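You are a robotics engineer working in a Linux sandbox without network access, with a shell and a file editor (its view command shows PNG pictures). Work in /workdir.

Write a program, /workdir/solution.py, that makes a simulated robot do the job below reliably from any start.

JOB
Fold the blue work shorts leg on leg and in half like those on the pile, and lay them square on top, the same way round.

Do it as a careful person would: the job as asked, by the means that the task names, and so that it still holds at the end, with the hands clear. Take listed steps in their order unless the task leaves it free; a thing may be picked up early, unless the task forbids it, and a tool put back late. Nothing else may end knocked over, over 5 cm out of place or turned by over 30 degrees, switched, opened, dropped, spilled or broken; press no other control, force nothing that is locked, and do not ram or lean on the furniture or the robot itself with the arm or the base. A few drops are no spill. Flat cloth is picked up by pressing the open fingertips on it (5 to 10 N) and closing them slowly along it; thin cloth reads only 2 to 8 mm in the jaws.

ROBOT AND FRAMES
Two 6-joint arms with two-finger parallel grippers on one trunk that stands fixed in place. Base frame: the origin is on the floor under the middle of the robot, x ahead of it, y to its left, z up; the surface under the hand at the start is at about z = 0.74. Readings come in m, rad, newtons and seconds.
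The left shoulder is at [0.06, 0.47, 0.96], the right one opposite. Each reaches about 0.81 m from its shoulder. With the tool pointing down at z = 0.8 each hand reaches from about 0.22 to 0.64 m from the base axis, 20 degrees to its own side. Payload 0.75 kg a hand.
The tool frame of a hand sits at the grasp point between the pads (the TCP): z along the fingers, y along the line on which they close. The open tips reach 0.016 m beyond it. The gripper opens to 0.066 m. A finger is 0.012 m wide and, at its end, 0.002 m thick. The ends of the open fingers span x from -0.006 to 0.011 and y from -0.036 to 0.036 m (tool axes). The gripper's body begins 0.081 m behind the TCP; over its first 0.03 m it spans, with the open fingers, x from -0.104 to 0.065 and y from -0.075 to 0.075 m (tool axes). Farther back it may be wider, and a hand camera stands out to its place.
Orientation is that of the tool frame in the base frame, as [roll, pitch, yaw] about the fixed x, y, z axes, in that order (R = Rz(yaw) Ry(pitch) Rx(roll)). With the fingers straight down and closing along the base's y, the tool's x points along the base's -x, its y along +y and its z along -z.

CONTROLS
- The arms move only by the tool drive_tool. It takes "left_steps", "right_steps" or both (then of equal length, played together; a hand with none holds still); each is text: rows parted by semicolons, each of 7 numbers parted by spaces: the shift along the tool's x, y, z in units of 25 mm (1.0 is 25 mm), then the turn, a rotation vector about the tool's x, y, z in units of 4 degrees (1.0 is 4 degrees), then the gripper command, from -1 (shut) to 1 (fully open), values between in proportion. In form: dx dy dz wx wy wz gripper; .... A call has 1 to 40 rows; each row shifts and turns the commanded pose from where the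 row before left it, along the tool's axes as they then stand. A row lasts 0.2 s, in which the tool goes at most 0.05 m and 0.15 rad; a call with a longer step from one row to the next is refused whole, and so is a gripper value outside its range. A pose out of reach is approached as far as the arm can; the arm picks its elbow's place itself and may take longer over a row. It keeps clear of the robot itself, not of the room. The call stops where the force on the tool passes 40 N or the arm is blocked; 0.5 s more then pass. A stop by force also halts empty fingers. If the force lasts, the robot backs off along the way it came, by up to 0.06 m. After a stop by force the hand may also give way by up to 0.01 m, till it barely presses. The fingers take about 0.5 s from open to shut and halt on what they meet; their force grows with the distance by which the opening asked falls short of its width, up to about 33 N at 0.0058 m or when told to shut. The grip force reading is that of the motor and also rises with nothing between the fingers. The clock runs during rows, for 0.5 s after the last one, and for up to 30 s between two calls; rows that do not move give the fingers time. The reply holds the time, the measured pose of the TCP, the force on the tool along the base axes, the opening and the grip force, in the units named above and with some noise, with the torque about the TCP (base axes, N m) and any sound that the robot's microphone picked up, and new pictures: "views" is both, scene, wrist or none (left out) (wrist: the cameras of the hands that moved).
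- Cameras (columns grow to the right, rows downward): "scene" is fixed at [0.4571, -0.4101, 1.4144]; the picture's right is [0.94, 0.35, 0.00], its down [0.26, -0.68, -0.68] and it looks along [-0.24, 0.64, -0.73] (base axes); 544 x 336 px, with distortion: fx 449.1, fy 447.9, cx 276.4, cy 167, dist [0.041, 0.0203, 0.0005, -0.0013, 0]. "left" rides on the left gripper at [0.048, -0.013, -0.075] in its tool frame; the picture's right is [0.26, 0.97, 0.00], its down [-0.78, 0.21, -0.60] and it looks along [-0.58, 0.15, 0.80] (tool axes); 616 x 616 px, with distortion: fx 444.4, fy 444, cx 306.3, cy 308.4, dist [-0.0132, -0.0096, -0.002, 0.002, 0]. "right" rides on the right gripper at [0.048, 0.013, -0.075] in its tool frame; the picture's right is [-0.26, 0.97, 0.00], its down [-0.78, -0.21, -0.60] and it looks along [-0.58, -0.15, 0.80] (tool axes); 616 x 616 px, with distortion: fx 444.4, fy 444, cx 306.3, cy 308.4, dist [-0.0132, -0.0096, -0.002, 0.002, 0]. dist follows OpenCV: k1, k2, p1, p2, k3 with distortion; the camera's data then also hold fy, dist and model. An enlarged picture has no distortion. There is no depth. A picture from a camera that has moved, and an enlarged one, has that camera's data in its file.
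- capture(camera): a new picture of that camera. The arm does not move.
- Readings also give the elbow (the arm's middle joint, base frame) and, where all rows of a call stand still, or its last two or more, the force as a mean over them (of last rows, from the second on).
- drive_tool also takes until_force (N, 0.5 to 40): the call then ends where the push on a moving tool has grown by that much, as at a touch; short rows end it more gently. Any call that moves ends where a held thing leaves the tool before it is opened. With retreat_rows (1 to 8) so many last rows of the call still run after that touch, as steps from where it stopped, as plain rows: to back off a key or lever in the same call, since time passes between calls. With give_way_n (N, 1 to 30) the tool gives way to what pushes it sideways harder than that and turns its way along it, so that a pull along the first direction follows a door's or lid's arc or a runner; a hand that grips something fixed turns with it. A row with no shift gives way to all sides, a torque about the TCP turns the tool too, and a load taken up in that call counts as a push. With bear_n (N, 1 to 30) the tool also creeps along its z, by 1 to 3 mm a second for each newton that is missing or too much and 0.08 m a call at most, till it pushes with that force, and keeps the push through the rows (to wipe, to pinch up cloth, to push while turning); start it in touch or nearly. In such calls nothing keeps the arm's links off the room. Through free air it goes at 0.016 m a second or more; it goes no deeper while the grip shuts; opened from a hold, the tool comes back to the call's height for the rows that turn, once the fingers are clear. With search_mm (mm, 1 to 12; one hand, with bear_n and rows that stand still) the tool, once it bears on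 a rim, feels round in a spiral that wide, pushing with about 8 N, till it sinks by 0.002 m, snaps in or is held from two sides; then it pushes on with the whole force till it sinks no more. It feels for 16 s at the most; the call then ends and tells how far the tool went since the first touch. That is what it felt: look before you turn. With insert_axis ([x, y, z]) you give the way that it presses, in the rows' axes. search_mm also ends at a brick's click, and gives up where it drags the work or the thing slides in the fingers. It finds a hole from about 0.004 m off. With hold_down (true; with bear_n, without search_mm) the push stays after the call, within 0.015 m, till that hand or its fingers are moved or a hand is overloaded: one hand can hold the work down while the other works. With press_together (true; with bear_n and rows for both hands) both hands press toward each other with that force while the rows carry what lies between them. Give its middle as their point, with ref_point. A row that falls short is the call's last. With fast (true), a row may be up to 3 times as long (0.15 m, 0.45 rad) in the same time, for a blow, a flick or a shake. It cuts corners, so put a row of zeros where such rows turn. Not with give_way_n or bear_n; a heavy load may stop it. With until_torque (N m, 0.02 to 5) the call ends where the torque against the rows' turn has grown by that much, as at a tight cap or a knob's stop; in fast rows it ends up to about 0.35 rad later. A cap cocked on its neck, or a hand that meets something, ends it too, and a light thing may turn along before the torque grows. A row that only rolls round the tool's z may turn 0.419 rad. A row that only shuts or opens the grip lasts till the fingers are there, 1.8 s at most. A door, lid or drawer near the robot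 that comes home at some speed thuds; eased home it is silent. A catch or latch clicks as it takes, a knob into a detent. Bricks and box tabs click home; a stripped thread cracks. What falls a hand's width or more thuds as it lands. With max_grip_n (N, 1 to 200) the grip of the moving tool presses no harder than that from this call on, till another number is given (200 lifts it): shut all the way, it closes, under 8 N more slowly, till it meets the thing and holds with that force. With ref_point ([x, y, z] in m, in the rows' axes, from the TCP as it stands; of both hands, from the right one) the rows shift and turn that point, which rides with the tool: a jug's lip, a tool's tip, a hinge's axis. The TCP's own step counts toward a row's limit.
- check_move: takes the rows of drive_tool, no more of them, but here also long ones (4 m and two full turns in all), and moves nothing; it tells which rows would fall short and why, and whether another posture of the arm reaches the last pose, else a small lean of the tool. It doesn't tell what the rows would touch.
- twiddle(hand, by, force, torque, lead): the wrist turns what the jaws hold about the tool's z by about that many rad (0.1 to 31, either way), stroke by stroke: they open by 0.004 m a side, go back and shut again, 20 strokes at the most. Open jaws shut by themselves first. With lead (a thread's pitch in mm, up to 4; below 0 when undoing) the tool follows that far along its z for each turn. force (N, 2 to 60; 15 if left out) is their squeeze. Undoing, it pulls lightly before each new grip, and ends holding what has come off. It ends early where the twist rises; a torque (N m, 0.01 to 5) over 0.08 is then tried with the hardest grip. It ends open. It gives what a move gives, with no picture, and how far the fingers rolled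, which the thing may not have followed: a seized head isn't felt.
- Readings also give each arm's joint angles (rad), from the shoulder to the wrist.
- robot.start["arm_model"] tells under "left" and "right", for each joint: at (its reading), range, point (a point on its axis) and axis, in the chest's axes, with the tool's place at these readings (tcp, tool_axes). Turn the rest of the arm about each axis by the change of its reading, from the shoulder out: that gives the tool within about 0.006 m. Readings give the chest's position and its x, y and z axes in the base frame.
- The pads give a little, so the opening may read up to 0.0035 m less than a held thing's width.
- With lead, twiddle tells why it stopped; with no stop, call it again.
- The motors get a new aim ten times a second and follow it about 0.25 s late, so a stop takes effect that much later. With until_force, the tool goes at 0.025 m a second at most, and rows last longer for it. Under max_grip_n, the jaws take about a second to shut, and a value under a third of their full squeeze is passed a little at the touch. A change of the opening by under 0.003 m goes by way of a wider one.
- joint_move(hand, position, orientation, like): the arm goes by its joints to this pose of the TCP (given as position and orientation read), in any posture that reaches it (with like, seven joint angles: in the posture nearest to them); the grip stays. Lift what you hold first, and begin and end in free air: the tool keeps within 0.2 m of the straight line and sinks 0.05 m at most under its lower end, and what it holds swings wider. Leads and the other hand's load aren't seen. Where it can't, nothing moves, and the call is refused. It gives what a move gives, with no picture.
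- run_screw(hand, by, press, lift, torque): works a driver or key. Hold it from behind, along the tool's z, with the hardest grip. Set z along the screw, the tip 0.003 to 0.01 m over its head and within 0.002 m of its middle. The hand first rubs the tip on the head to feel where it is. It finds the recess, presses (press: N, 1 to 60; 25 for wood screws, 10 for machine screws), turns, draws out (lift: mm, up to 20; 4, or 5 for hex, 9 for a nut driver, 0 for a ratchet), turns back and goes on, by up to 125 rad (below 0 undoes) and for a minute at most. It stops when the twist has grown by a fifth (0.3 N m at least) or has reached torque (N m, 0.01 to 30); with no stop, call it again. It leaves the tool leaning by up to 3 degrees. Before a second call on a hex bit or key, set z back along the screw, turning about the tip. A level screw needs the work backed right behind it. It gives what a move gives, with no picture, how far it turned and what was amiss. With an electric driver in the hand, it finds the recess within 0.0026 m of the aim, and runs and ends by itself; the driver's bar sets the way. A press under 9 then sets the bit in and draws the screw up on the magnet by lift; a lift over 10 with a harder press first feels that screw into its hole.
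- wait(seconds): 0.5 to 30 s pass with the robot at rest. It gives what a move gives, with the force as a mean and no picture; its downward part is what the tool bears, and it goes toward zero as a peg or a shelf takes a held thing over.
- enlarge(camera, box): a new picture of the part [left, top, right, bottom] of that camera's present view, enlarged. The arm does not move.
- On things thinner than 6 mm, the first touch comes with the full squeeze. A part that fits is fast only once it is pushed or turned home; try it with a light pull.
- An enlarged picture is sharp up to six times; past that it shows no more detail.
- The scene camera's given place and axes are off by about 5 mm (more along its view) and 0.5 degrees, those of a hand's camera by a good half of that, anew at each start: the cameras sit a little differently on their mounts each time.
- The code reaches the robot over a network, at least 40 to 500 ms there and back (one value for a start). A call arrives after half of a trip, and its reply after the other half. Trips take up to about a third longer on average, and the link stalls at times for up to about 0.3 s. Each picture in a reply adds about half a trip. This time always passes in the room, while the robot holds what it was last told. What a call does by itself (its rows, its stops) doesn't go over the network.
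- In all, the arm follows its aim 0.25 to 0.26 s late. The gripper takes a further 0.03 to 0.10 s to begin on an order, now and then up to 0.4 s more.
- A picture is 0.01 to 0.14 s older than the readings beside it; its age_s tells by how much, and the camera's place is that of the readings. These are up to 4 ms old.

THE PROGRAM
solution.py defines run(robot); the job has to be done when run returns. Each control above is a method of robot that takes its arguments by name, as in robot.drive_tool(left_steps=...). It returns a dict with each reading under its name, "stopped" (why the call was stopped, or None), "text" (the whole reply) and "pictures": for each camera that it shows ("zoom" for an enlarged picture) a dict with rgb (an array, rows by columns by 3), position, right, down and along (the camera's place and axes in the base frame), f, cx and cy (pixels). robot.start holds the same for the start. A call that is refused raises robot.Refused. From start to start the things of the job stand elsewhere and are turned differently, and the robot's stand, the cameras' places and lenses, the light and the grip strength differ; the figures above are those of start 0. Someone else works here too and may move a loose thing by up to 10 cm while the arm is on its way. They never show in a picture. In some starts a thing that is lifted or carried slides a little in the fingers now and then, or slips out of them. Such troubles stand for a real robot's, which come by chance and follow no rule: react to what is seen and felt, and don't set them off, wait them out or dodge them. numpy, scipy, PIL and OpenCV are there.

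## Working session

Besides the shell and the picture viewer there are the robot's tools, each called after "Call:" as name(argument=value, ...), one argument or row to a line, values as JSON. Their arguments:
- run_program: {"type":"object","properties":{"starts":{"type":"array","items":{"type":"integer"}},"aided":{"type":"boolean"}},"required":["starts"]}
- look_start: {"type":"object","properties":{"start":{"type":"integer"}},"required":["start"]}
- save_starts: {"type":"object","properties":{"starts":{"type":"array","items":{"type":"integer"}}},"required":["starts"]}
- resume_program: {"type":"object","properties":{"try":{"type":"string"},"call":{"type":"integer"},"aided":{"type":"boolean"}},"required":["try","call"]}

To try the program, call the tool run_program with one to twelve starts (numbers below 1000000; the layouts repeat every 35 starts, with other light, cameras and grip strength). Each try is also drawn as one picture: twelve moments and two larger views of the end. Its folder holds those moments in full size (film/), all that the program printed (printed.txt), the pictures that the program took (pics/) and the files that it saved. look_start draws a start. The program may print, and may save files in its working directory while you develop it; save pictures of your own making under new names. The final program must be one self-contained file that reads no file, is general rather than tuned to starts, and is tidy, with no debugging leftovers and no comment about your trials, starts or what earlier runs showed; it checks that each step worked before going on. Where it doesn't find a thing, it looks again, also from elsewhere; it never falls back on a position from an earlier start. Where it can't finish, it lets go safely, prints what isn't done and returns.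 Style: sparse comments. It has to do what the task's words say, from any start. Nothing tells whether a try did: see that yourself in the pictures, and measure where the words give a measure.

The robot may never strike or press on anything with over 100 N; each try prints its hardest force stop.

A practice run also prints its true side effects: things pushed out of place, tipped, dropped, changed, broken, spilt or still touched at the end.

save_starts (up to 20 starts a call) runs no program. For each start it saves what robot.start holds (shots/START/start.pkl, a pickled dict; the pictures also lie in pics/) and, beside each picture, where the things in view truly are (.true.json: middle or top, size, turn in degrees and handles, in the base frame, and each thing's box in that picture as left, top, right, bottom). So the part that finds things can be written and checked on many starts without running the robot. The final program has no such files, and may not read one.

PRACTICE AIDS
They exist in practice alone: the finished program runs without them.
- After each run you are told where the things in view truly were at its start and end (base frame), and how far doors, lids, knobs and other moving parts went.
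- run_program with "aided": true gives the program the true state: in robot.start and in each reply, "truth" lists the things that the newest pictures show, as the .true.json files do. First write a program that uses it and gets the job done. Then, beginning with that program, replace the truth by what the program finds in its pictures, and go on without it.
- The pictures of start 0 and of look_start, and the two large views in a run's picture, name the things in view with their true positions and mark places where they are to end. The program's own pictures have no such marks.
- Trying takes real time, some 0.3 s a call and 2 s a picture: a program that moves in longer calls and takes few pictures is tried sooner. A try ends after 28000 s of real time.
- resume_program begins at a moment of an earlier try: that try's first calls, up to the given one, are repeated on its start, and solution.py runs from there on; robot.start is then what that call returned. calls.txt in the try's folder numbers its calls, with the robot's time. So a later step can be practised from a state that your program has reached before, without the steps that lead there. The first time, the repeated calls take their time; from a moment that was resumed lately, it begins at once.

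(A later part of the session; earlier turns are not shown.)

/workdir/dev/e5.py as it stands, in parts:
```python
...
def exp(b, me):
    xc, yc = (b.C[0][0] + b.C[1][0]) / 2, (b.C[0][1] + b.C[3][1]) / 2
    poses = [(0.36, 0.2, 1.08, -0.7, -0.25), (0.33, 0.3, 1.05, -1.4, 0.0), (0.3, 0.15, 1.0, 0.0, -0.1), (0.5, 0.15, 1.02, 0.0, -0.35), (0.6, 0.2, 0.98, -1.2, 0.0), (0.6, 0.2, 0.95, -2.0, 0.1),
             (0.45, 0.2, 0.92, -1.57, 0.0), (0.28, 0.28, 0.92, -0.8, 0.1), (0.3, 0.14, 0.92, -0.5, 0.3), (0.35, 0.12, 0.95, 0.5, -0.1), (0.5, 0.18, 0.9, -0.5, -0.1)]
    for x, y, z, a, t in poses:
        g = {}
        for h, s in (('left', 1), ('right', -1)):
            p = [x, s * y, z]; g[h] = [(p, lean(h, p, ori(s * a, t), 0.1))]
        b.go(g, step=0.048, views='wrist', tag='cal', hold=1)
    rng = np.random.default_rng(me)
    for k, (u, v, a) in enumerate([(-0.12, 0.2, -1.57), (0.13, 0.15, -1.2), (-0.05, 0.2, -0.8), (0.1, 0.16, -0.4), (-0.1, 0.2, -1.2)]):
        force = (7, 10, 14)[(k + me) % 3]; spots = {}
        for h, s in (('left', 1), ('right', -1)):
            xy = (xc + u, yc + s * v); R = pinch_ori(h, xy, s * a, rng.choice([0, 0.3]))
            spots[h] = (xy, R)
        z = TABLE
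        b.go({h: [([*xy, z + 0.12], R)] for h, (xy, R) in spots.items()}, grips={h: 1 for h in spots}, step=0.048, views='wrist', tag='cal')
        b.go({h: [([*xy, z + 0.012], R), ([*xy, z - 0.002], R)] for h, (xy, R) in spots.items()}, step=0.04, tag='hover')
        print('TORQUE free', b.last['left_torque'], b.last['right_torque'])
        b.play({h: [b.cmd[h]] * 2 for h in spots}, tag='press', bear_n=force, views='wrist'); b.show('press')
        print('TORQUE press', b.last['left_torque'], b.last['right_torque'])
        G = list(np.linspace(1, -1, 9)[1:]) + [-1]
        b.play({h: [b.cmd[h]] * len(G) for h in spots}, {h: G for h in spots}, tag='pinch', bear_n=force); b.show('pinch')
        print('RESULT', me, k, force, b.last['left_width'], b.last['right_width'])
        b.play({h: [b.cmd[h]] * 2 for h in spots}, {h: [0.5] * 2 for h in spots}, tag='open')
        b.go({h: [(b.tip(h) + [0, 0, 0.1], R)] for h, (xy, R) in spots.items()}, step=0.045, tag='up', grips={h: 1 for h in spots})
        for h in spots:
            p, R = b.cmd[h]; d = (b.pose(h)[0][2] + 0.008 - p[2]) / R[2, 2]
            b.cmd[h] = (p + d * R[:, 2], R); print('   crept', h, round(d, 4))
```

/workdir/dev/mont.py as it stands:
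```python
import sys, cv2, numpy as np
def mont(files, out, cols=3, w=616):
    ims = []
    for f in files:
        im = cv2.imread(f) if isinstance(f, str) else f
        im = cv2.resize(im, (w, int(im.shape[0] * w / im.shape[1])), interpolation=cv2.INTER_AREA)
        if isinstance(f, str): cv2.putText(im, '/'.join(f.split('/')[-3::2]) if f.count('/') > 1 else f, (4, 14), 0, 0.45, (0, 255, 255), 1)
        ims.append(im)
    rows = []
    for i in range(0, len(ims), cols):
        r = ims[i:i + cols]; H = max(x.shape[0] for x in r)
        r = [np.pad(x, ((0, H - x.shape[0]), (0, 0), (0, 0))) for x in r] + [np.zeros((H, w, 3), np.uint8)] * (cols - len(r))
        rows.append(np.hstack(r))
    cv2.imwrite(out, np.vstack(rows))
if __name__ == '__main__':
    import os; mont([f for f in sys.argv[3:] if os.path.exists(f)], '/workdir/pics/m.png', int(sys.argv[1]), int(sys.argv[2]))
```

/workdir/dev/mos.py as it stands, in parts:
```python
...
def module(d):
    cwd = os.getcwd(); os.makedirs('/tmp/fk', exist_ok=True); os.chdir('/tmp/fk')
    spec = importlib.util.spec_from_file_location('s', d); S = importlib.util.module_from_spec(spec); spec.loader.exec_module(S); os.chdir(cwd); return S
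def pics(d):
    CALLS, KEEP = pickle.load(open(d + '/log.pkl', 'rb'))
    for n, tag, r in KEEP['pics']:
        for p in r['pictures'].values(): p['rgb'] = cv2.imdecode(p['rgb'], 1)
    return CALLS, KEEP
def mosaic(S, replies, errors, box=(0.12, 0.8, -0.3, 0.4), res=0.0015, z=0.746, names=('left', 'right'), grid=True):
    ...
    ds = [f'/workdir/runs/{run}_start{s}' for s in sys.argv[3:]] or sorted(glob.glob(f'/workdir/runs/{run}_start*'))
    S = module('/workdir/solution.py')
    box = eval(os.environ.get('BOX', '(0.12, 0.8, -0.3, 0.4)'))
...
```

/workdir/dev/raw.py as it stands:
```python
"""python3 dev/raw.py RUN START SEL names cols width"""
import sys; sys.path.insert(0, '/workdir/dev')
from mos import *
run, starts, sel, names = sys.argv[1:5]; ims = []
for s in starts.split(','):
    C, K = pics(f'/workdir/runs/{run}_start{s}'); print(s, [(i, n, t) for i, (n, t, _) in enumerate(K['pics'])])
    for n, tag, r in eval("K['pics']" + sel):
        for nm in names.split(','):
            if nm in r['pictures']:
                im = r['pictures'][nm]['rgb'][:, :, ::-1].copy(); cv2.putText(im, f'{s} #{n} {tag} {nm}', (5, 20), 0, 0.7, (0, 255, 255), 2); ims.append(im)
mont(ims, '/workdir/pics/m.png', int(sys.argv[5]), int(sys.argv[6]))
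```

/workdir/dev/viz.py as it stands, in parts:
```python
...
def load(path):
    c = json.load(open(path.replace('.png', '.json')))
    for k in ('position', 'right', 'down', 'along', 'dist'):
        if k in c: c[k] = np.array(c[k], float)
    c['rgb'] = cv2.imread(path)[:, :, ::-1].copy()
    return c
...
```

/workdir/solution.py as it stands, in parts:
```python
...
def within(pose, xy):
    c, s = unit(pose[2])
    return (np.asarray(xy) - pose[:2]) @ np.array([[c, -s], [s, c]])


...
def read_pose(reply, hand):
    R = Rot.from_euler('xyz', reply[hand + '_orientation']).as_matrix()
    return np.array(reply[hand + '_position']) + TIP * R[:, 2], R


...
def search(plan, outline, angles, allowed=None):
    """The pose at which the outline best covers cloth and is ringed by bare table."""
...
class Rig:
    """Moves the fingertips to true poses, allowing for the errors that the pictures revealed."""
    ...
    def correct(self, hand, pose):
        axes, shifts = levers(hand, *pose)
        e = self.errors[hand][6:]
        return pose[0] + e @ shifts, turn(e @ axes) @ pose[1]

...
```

View /workdir/pics/m.png

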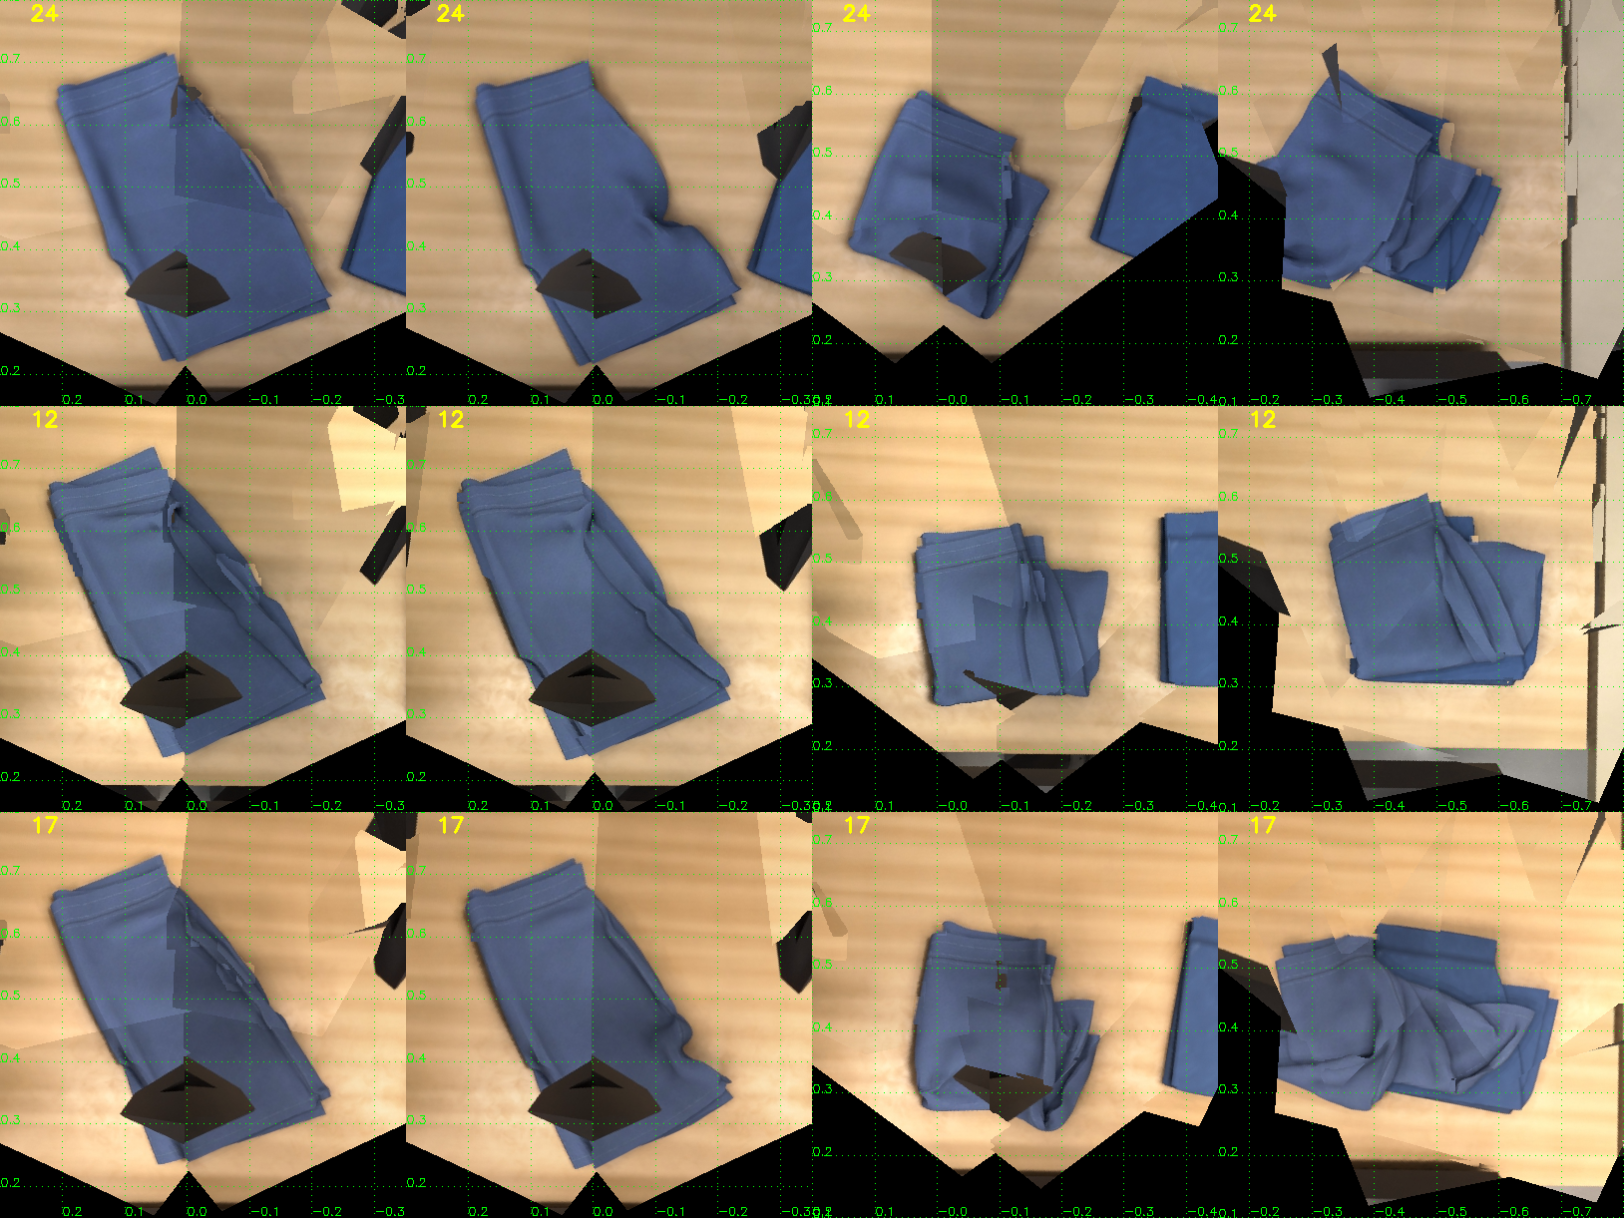

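View /workdir/pics/m2.png

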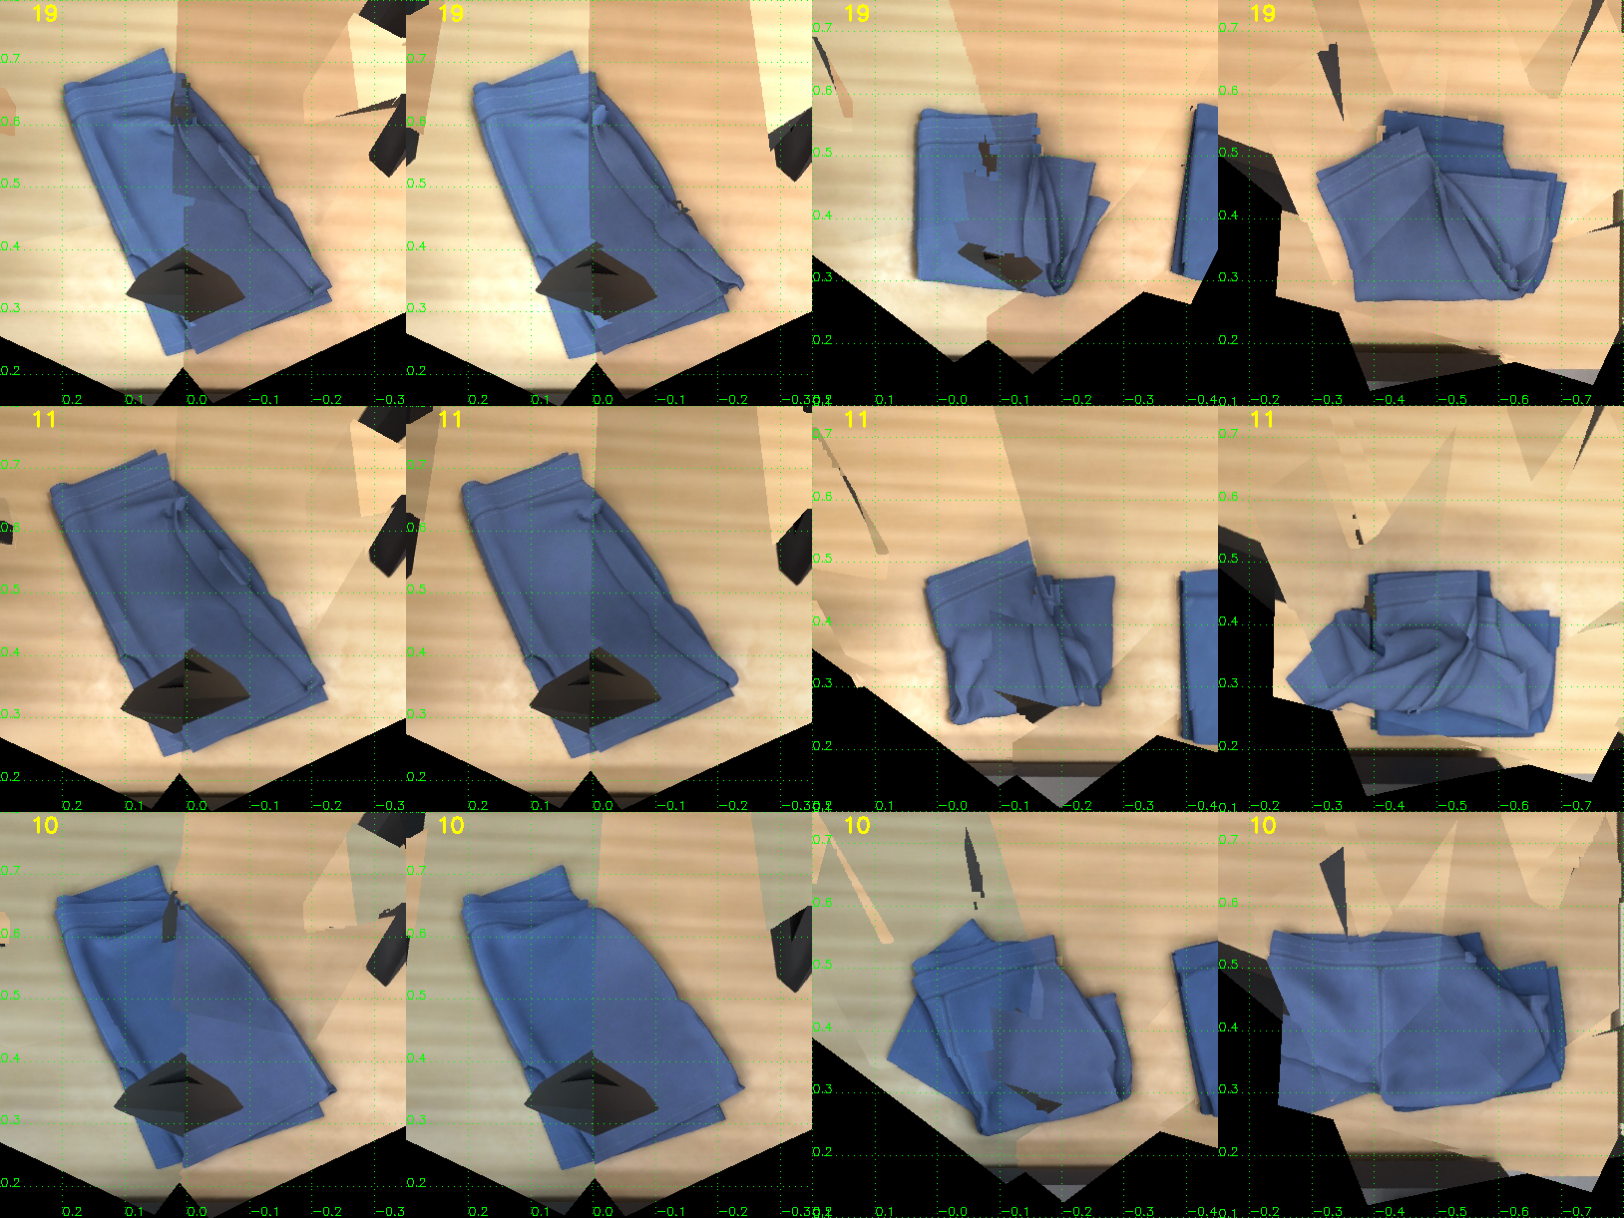

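View /workdir/runs/014_start12/film.png

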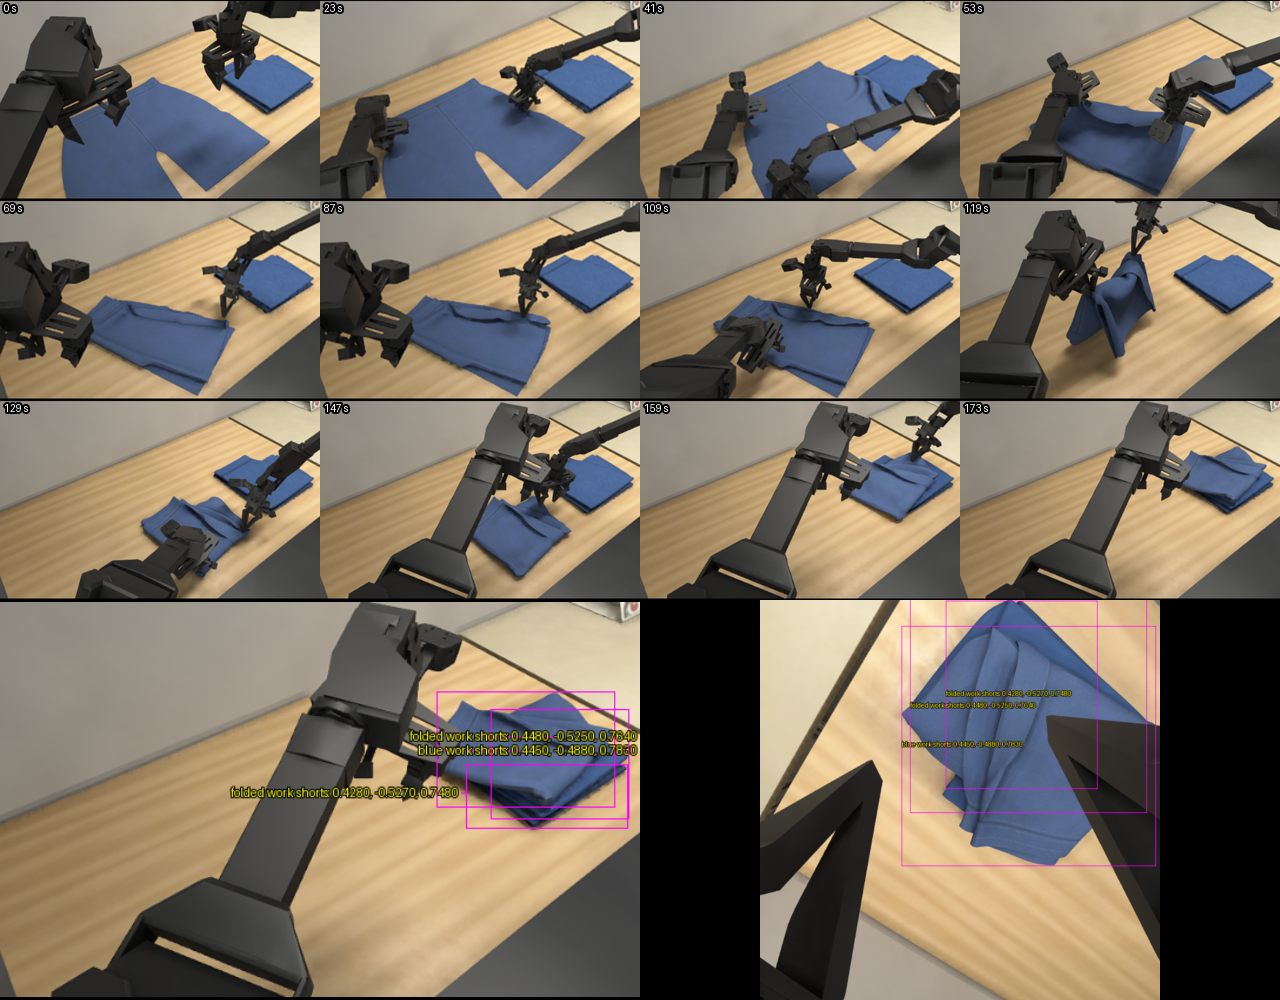

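```bash
cd /workdir; python3 - <<'E'
import sys; sys.path.insert(0,'dev')
from mos import *
import re
for run,ss in (('013',(21,7)),('014',(24,20,31,26,12,17,19,11,10,7,21,3))):
  for s in ss:
    P={}
    for l in open(f'runs/{run}_start{s}/log.txt'):
        m=re.match(r'#(\d+) \[(.*?)\] (\w+) (\w) p=\[(.*?)\].*w=(.*)',l)
        if m and m[3]=='fold': P.setdefault(int(m[1]),{})[m[4]]=(np.array(m[5].split(),float),float(m[6]))
    print(run,s,[ (round(float(np.linalg.norm(p['l'][0]-p['r'][0])),3)) for p in P.values() if len(p)==2], [(p['l'][1],p['r'][1]) for p in P.values() if len(p)==2][1])
E
python3 dev/raw.py 014 24,12,19 '[7:11]' left,right,scene 6 310 >/dev/null; python3 dev/raw.py 014 24 '[0:0]' left 1 100 2>/dev/null | cut -c1-900
```

```text
013 21 [0.38, 0.343, 0.335, 0.338, 0.343] (0.0019, 0.0022)
013 7 [0.382, 0.332, 0.337, 0.336, 0.342] (0.002, 0.0025)
014 24 [0.342, 0.333, 0.331, 0.338] (0.0021, 0.0019)
014 20 [0.343, 0.334, 0.332, 0.338] (0.0022, 0.0032)
014 31 [0.342, 0.334, 0.336, 0.345] (0.0023, 0.0031)
014 26 [0.343, 0.336, 0.334, 0.341] (0.0027, 0.0026)
014 12 [0.328, 0.333, 0.333, 0.34] (0.0024, 0.0028)
014 17 [0.336, 0.332, 0.333, 0.346] (0.0025, 0.0077)
014 19 [0.343, 0.333, 0.336, 0.345] (0.0018, 0.0033)
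014 11 [0.327, 0.332, 0.332, 0.338] (0.0025, 0.0029)
014 10 [0.342, 0.337, 0.336, 0.34] (0.0022, 0.0021)
014 7 [0.329, 0.333, 0.335, 0.334] (0.0029, 0.0031)
014 21 [0.329, 0.326, 0.33, 0.344] (0.0021, 0.0028)
014 3 [0.327, 0.333, 0.333, 0.339] (0.0021, 0.0025)
24 [(0, 1, 'outlook'), (1, 2, 'outlook'), (2, 3, 'outlook'), (3, 4, 'outlook'), (4, 5, 'look_pile'), (5, 13, 'shift'), (6, 14, 'fold'), (7, 18, 'fold'), (8, 19, 'fold'), (9, 20, 'fold'), (10, 21, 'fold'), (11, 24, 'outlook'), (12, 25, 'outlook'), (13, 30, 'pinch'), (14, 37, 'pinch'), (15, 44, 'pinch'), (16, 48, 'outlook'), (17, 49, 'halve'), (18, 52, 'pinch'), (19, 53, 'halve'), (20, 54, 'halve'), (21, 55, 'halve'), (22, 56, 'halve'), (23, 57, 'halve'), (24, 60, 'outlook'), (25, 61, 'outlook'), (26, 63, 'stack'), (27, 66, 'pinch'), (28, 67, 'stack'), (29, 68, 'stack'), (30, 69, 'stack'), (31, 72, 'look_pile'), (32, 73, 'look_pile'), (33, 74, 'look_pile')]
```

```bash
cd /workdir; python3 dev/raw.py 014 24,12,19 '[7:11]' left,scene 8 240 >/dev/null; cp pics/m.png pics/m2.png; python3 - <<'E'
import sys; sys.path.insert(0,'dev')
from mos import *
S=module('/workdir/solution.py'); cols=[]
for s in (31,20,11,26,24,12,21,17,7,19,10,3):
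    C,K=pics(f'/workdir/runs/014_start{s}'); P=K['pics']; E=K['errors']
    g=[i for i,(n,t,_) in enumerate(P) if t=='outlook'][4:6]
    im=mosaic(S,[P[i][2] for i in g],E,(0.18,0.78,-0.3,0.28),res=0.0019); cv2.putText(im,str(s),(30,20),0,0.7,(0,255,255),2); cols.append(im)
mont(cols,'/workdir/pics/m.png',6,306)
E
```

```text
(no output)
```

View /workdir/pics/m.png

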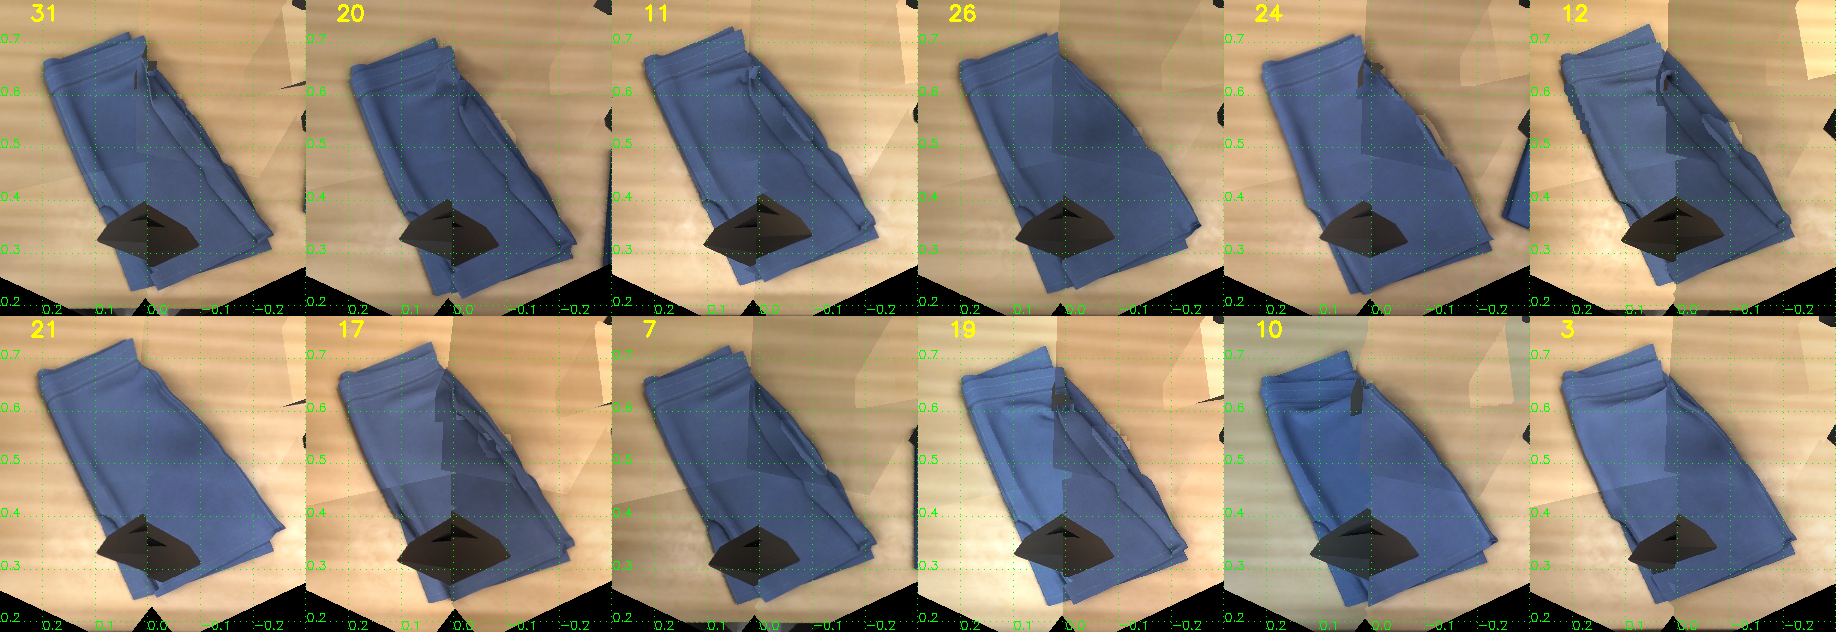

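View /workdir/pics/m2.png

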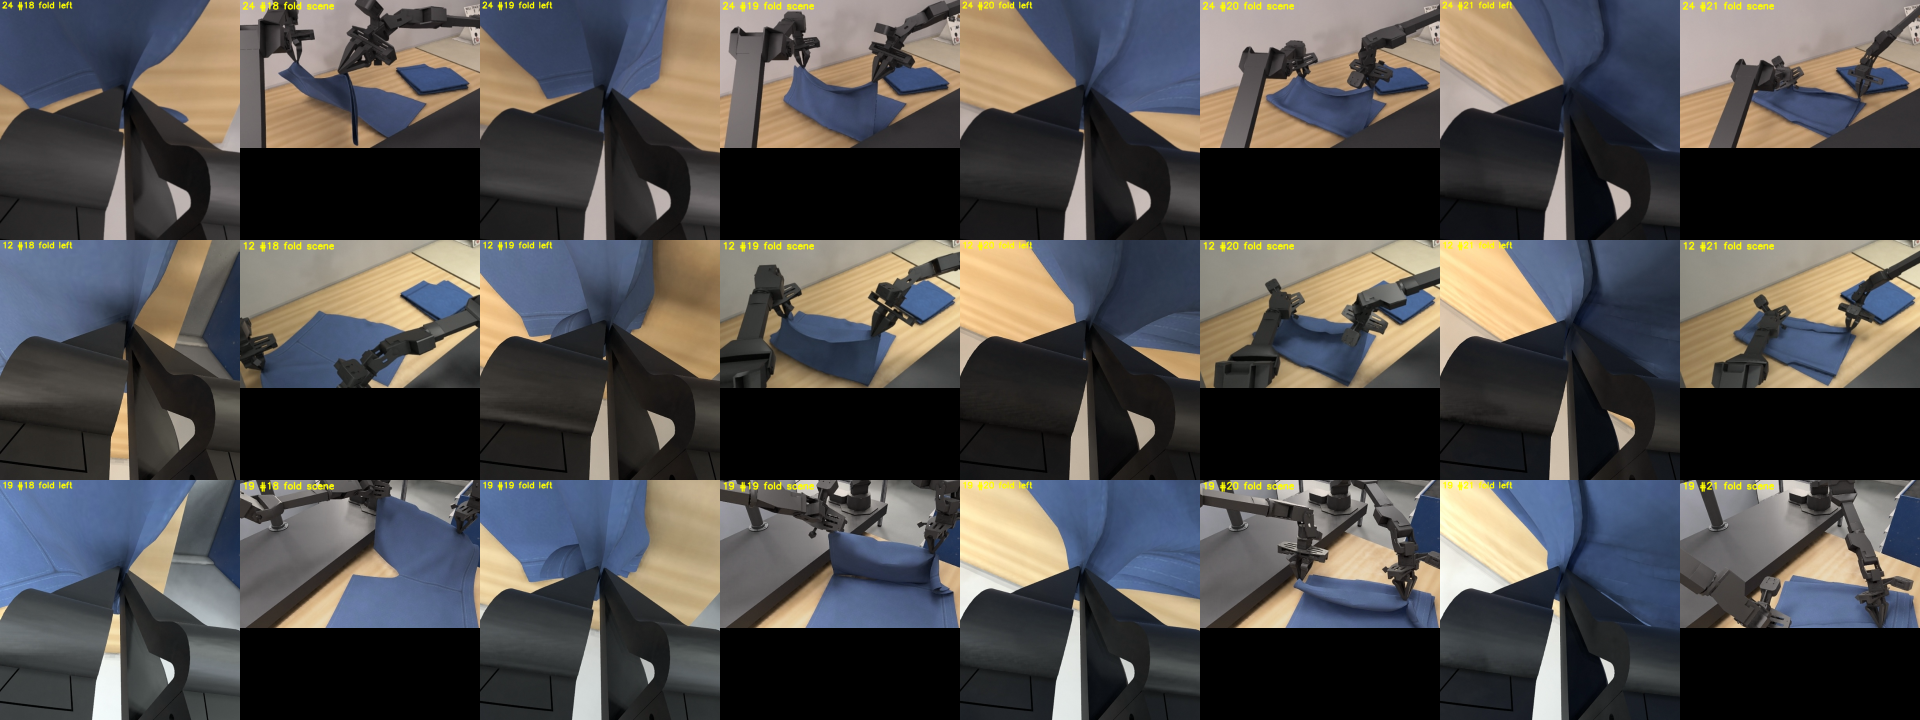

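```bash
cd /workdir; for s in 24 17 12 19 11 7 20 10 3; do echo == $s $(grep SCOOP runs/014_start$s/log.txt | sed 's/np.float64//g' | cut -c1-110); sed -n '/LAY AT/,$p' runs/014_start$s/log.txt | grep -E 'lifted|halve r|stack r' | sed -E 's/.*(halve|stack) r.*w=/\1 /' | tr '\n' ' ' | cut -c1-330; echo; done; python3 dev/raw.py 014 24,17,12,19 '[26:31]' left 5 380 >/dev/null
```

```text
== 24 SCOOP {'margin': -0.008, 'roll': 0, 'force': 25, 'opening': 0.066}
halve 0.0655    lifted {'left': 0.0083, 'right': 0.0067} halve 0.0067 halve 0.0067 halve 0.006 halve 0.006 halve 0.006 halve 0.035 halve 0.035 stack 0.0661 stack 0.0661    lifted {'right': 0.0083} stack 0.0083 stack 0.0083 stack 0.0083 

== 17 SCOOP {'margin': -0.008, 'roll': 0, 'force': 25, 'opening': 0.066}
halve 0.0658    lifted {'left': 0.0072, 'right': 0.0045} halve 0.0045 halve 0.0044 halve 0.0044 halve 0.0042 halve 0.0042 halve 0.035 halve 0.035 stack 0.0662 stack 0.0662    lifted {'right': 0.0034} stack 0.0034 stack 0.0034 stack 0.0034 

== 12 SCOOP {'margin': 0.018, 'roll': (0.13962634015954636), 'grow': (0.4363323129985824), 'force': 10, 'opening': 0
halve 0.0603    lifted {'left': 0.0085, 'right': 0.0025} halve 0.0025 halve 0.0025 halve 0.0028 halve 0.0021 halve 0.0021 halve 0.0352 halve 0.0352 stack 0.06 stack 0.06    lifted {'right': 0.0053} stack 0.005 stack 0.0051 stack 0.0051 

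== 19 SCOOP {'margin': 0.018, 'roll': (0.13962634015954636), 'grow': (0.4363323129985824), 'force': 10, 'opening': 0
halve 0.0598    lifted {'left': 0.0025, 'right': 0.003} halve 0.003 halve 0.003 halve 0.003 halve 0.003 halve 0.003 halve 0.0348 halve 0.0348 stack 0.0601 stack 0.0601    lifted {'right': 0.0067} stack 0.0067 stack 0.0067 stack 0.0066 

== 11 SCOOP {'margin': 0.018, 'roll': (0.4363323129985824), 'force': 10, 'opening': 0.06}
halve 0.0599    lifted {'left': 0.0034, 'right': 0.0018} halve 0.0018 halve 0.0018 halve 0.0018 halve 0.0018 halve 0.0018 halve 0.0347 halve 0.0347 stack 0.0598 stack 0.0598    lifted {'right': 0.0038} stack 0.0038 stack 0.0038 stack 0.0038 

== 7 SCOOP {'margin': 0.018, 'roll': (0.13962634015954636), 'force': 10, 'opening': 0.06}
halve 0.0602    lifted {'left': 0.0073, 'right': 0.0027} halve 0.0027 halve 0.0027 halve 0.0027 halve 0.0027 halve 0.0027 halve 0.0349 halve 0.0349 stack 0.0601 stack 0.0601    lifted {'right': 0.0024} stack 0.0024 stack 0.0024 stack 0.0024 

== 20 SCOOP {'margin': 0.018, 'roll': (0.2617993877991494), 'force': 10, 'opening': 0.06}
halve 0.0598    lifted {'left': 0.002, 'right': 0.0021} halve 0.0021 halve 0.0021 halve 0.0021 halve 0.0021 halve 0.0021 halve 0.0348 halve 0.0348 stack 0.0599 stack 0.0599    lifted {'right': 0.0063} stack 0.0063 stack 0.0063 stack 0.0063 

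== 10 SCOOP {'margin': 0.018, 'roll': (0.7330382858376184), 'force': 7, 'opening': 0.066, 'slide': 0.02}
halve 0.0659    lifted {'left': 0.0078, 'right': 0.0029} halve 0.0029 halve 0.0029 halve 0.0029 halve 0.0029 halve 0.0029 halve 0.0353 halve 0.0353 stack 0.0661 stack 0.0661    lifted {'right': 0.0053} stack 0.0053 stack 0.0053 stack 0.0054 

== 3 SCOOP {'margin': -0.008, 'roll': 0, 'force': 25, 'opening': 0.066}
halve 0.0662    lifted {'left': 0.0029, 'right': 0.0054} halve 0.0054 halve 0.0054 halve 0.0054 halve 0.0053 halve 0.0053 halve 0.0355 halve 0.0354 stack 0.0662 stack 0.0662    lifted {'right': 0.0} stack 0.0 stack 0.0 stack 0.0 
```

View /workdir/pics/m.png

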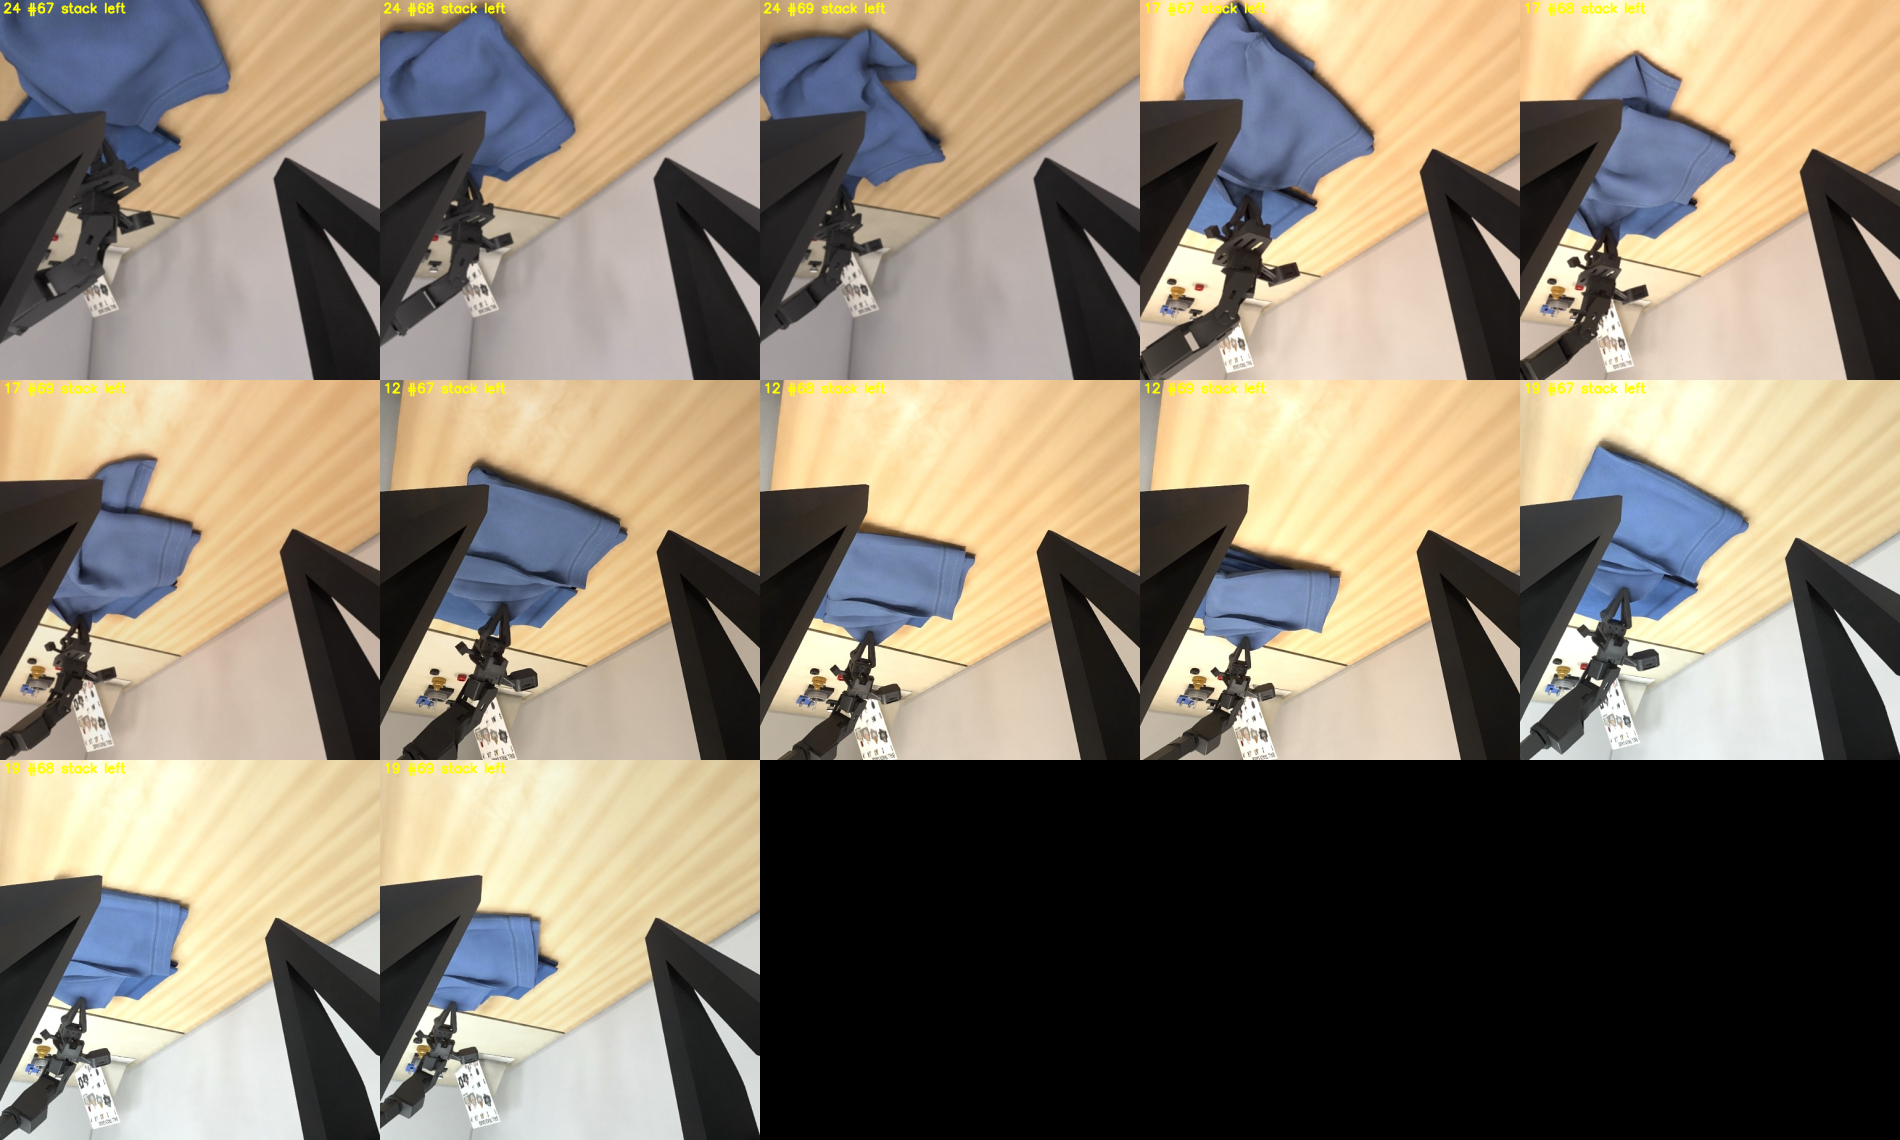

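```bash
cd /workdir; python3 - <<'E'
import sys,re; sys.path.insert(0,'dev')
from mos import *
S=module('/workdir/solution.py'); cols=[]
for s in (31,20,11,12,17,7,19,26,24,21,10,3):
    C,K=pics(f'/workdir/runs/014_start{s}'); P=K['pics']; E=K['errors']
    box=(0.2,0.45,0.08,0.3); res=0.0007
    im=mosaic(S,[P[5][2]],E,box,res=res,z=0.744,grid=False); cv2.putText(im,str(s),(5,20),0,0.7,(0,255,255),2)
    rig=S.Rig.__new__(S.Rig); rig.errors=E
    i=P[6][0]
    for k,c in ((i+0,(0,255,0)),(i+1,(0,0,255)),(i+2,(255,255,0))):
        r=C[k][1]; p,R=rig.correct('right',S.read_pose(r,'right')); w=r['right_width']
        for sg in (1,-1):
            a,b=[p+R[:,1]*sg*w/2+R[:,0]*x for x in (-0.006,0.011)]
            cv2.line(im,*[(int((box[3]-q[1])/res),int((box[1]-q[0])/res)) for q in (a,b)],c,2)
    cols.append(im)
mont(cols,'/workdir/pics/m.png',6,310)
E
```

```text
(no output)
```

View /workdir/pics/m.png

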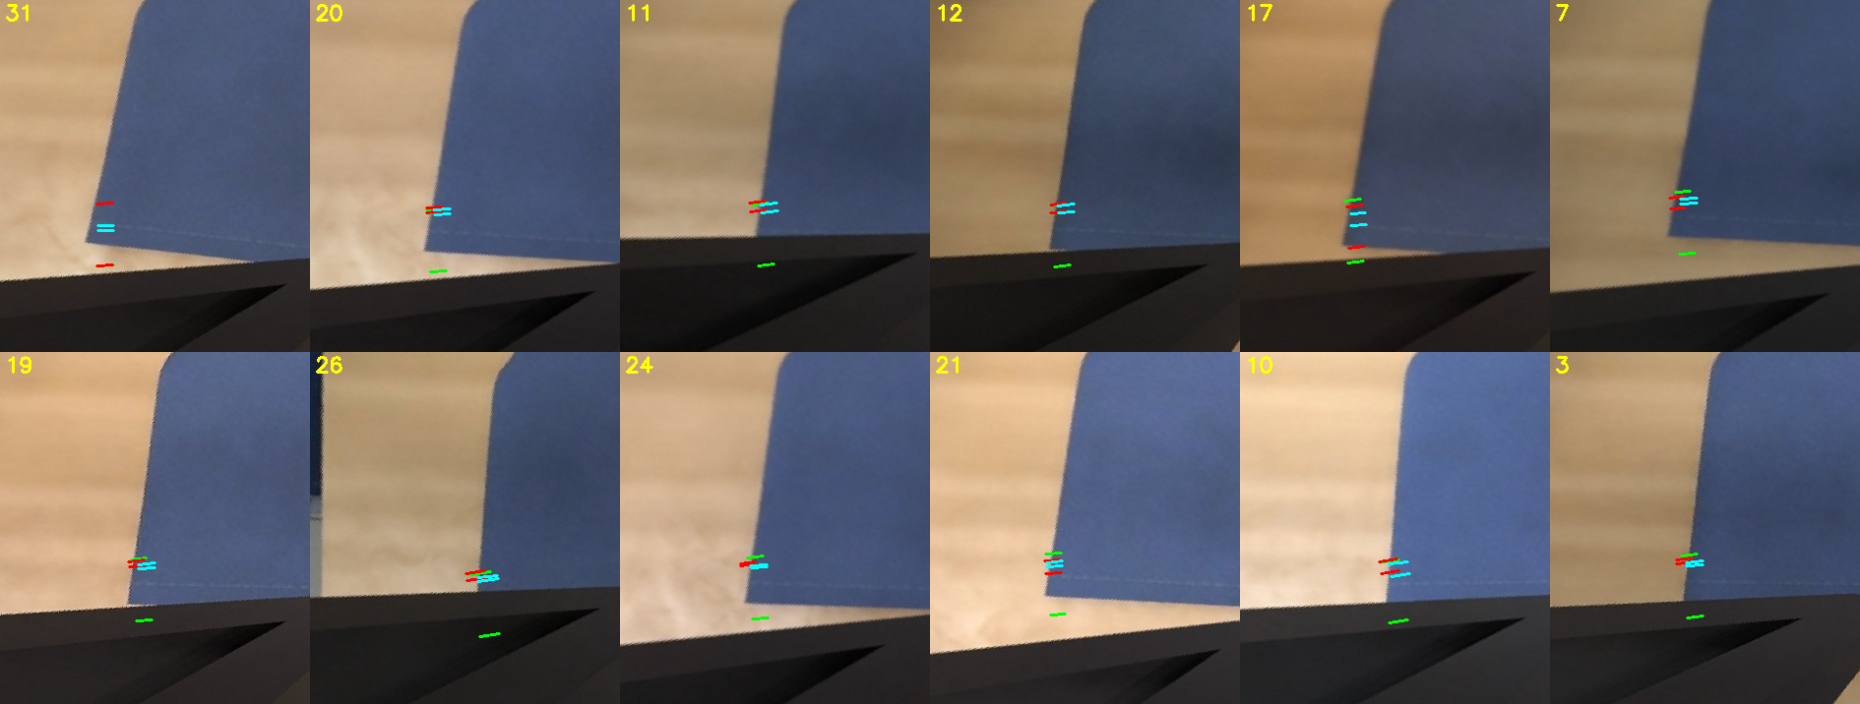

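```bash
cd /workdir; python3 - <<'E'
import sys,re; sys.path.insert(0,'dev')
from mos import *
S=module('/workdir/solution.py'); np.set_printoptions(precision=3,suppress=True,linewidth=200)
for s in (31,20,11,12,17,7,19,26,24,21,10,3):
    C,K=pickle.load(open(f'/workdir/runs/014_start{s}/log.pkl','rb')); E=K['errors']
    rig=S.Rig.__new__(S.Rig); rig.errors=E
    L=open(f'/workdir/runs/014_start{s}/log.txt').read()
    g=lambda t: np.array(re.search(t+r' \[(.*?)\]',L)[1].split(),float)
    r=[c for t,c in C if t=='fold'][-1]
    P={h:rig.correct(h,S.read_pose(r,h)) for h in S.HANDS}
    print(s,g('TOP'),g('LATE'),g('STRIP'),[ (S.within(K['strip'],P[h][0][:2]),round(P[h][0][2],3),round(np.degrees(np.arccos(-P[h][1][2,2])))) for h in P], 'uv',re.search(r"PLACED.*?\), array\((.*?)\)",L)[1])
E
python3 dev/raw.py 014 31,11,17,26,21,10 '[8:11]' scene 6 320 >/dev/null
```

```text
31 [0.435 0.153 0.288] [0.431 0.146 0.33 ] [0.428 0.145 0.331] [(array([ 0.121, -0.2  ]), np.float64(0.762), 44), (array([-0.209, -0.301]), np.float64(0.764), 23)] uv [0.119, 0.215]
20 [0.418 0.15  0.289] [0.415 0.145 0.33 ] [0.415 0.145 0.329] [(array([ 0.123, -0.213]), np.float64(0.768), 45), (array([-0.203, -0.298]), np.float64(0.766), 24)] uv [0.119, 0.215]
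11 [0.469 0.187 0.428] [0.442 0.155 0.36 ] [0.436 0.15  0.374] [(array([ 0.125, -0.201]), np.float64(0.769), 47), (array([-0.201, -0.292]), np.float64(0.767), 23)] uv [0.119, 0.215]
12 [0.445 0.163 0.327] [0.442 0.157 0.357] [0.44  0.157 0.363] [(array([ 0.122, -0.204]), np.float64(0.767), 46), (array([-0.205, -0.296]), np.float64(0.768), 23)] uv [0.119, 0.215]
17 [0.448 0.171 0.249] [0.435 0.16  0.351] [0.435 0.152 0.363] [(array([ 0.123, -0.205]), np.float64(0.768), 46), (array([-0.21 , -0.296]), np.float64(0.757), 22)] uv [0.119, 0.215]
7 [0.44  0.171 0.309] [0.431 0.16  0.368] [0.428 0.155 0.376] [(array([ 0.121, -0.211]), np.float64(0.776), 45), (array([-0.203, -0.292]), np.float64(0.77), 24)] uv [0.119, 0.215]
19 [0.436 0.15  0.307] [0.432 0.144 0.344] [0.43  0.142 0.353] [(array([ 0.123, -0.2  ]), np.float64(0.769), 47), (array([-0.209, -0.292]), np.float64(0.768), 24)] uv [0.119, 0.215]
26 [0.432 0.155 0.285] [0.427 0.148 0.347] [0.421 0.123 0.441] [(array([ 0.118, -0.201]), np.float64(0.77), 47), (array([-0.22 , -0.256]), np.float64(0.767), 23)] uv [0.119, 0.215]
24 [0.433 0.157 0.272] [0.424 0.144 0.346] [0.423 0.144 0.352] [(array([ 0.119, -0.211]), np.float64(0.767), 46), (array([-0.209, -0.294]), np.float64(0.769), 23)] uv [0.119, 0.215]
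21 [0.456 0.166 0.261] [0.435 0.142 0.413] [0.438 0.128 0.422] [(array([ 0.119, -0.186]), np.float64(0.77), 45), (array([-0.208, -0.293]), np.float64(0.759), 22)] uv [0.119, 0.215]
10 [0.416 0.15  0.348] [0.423 0.155 0.377] [0.42  0.143 0.413] [(array([ 0.121, -0.208]), np.float64(0.768), 45), (array([-0.211, -0.279]), np.float64(0.768), 23)] uv [0.119, 0.215]
3 [0.447 0.179 0.248] [0.437 0.162 0.361] [0.43  0.155 0.401] [(array([ 0.121, -0.21 ]), np.float64(0.766), 46), (array([-0.209, -0.282]), np.float64(0.767), 23)] uv [0.119, 0.215]
```

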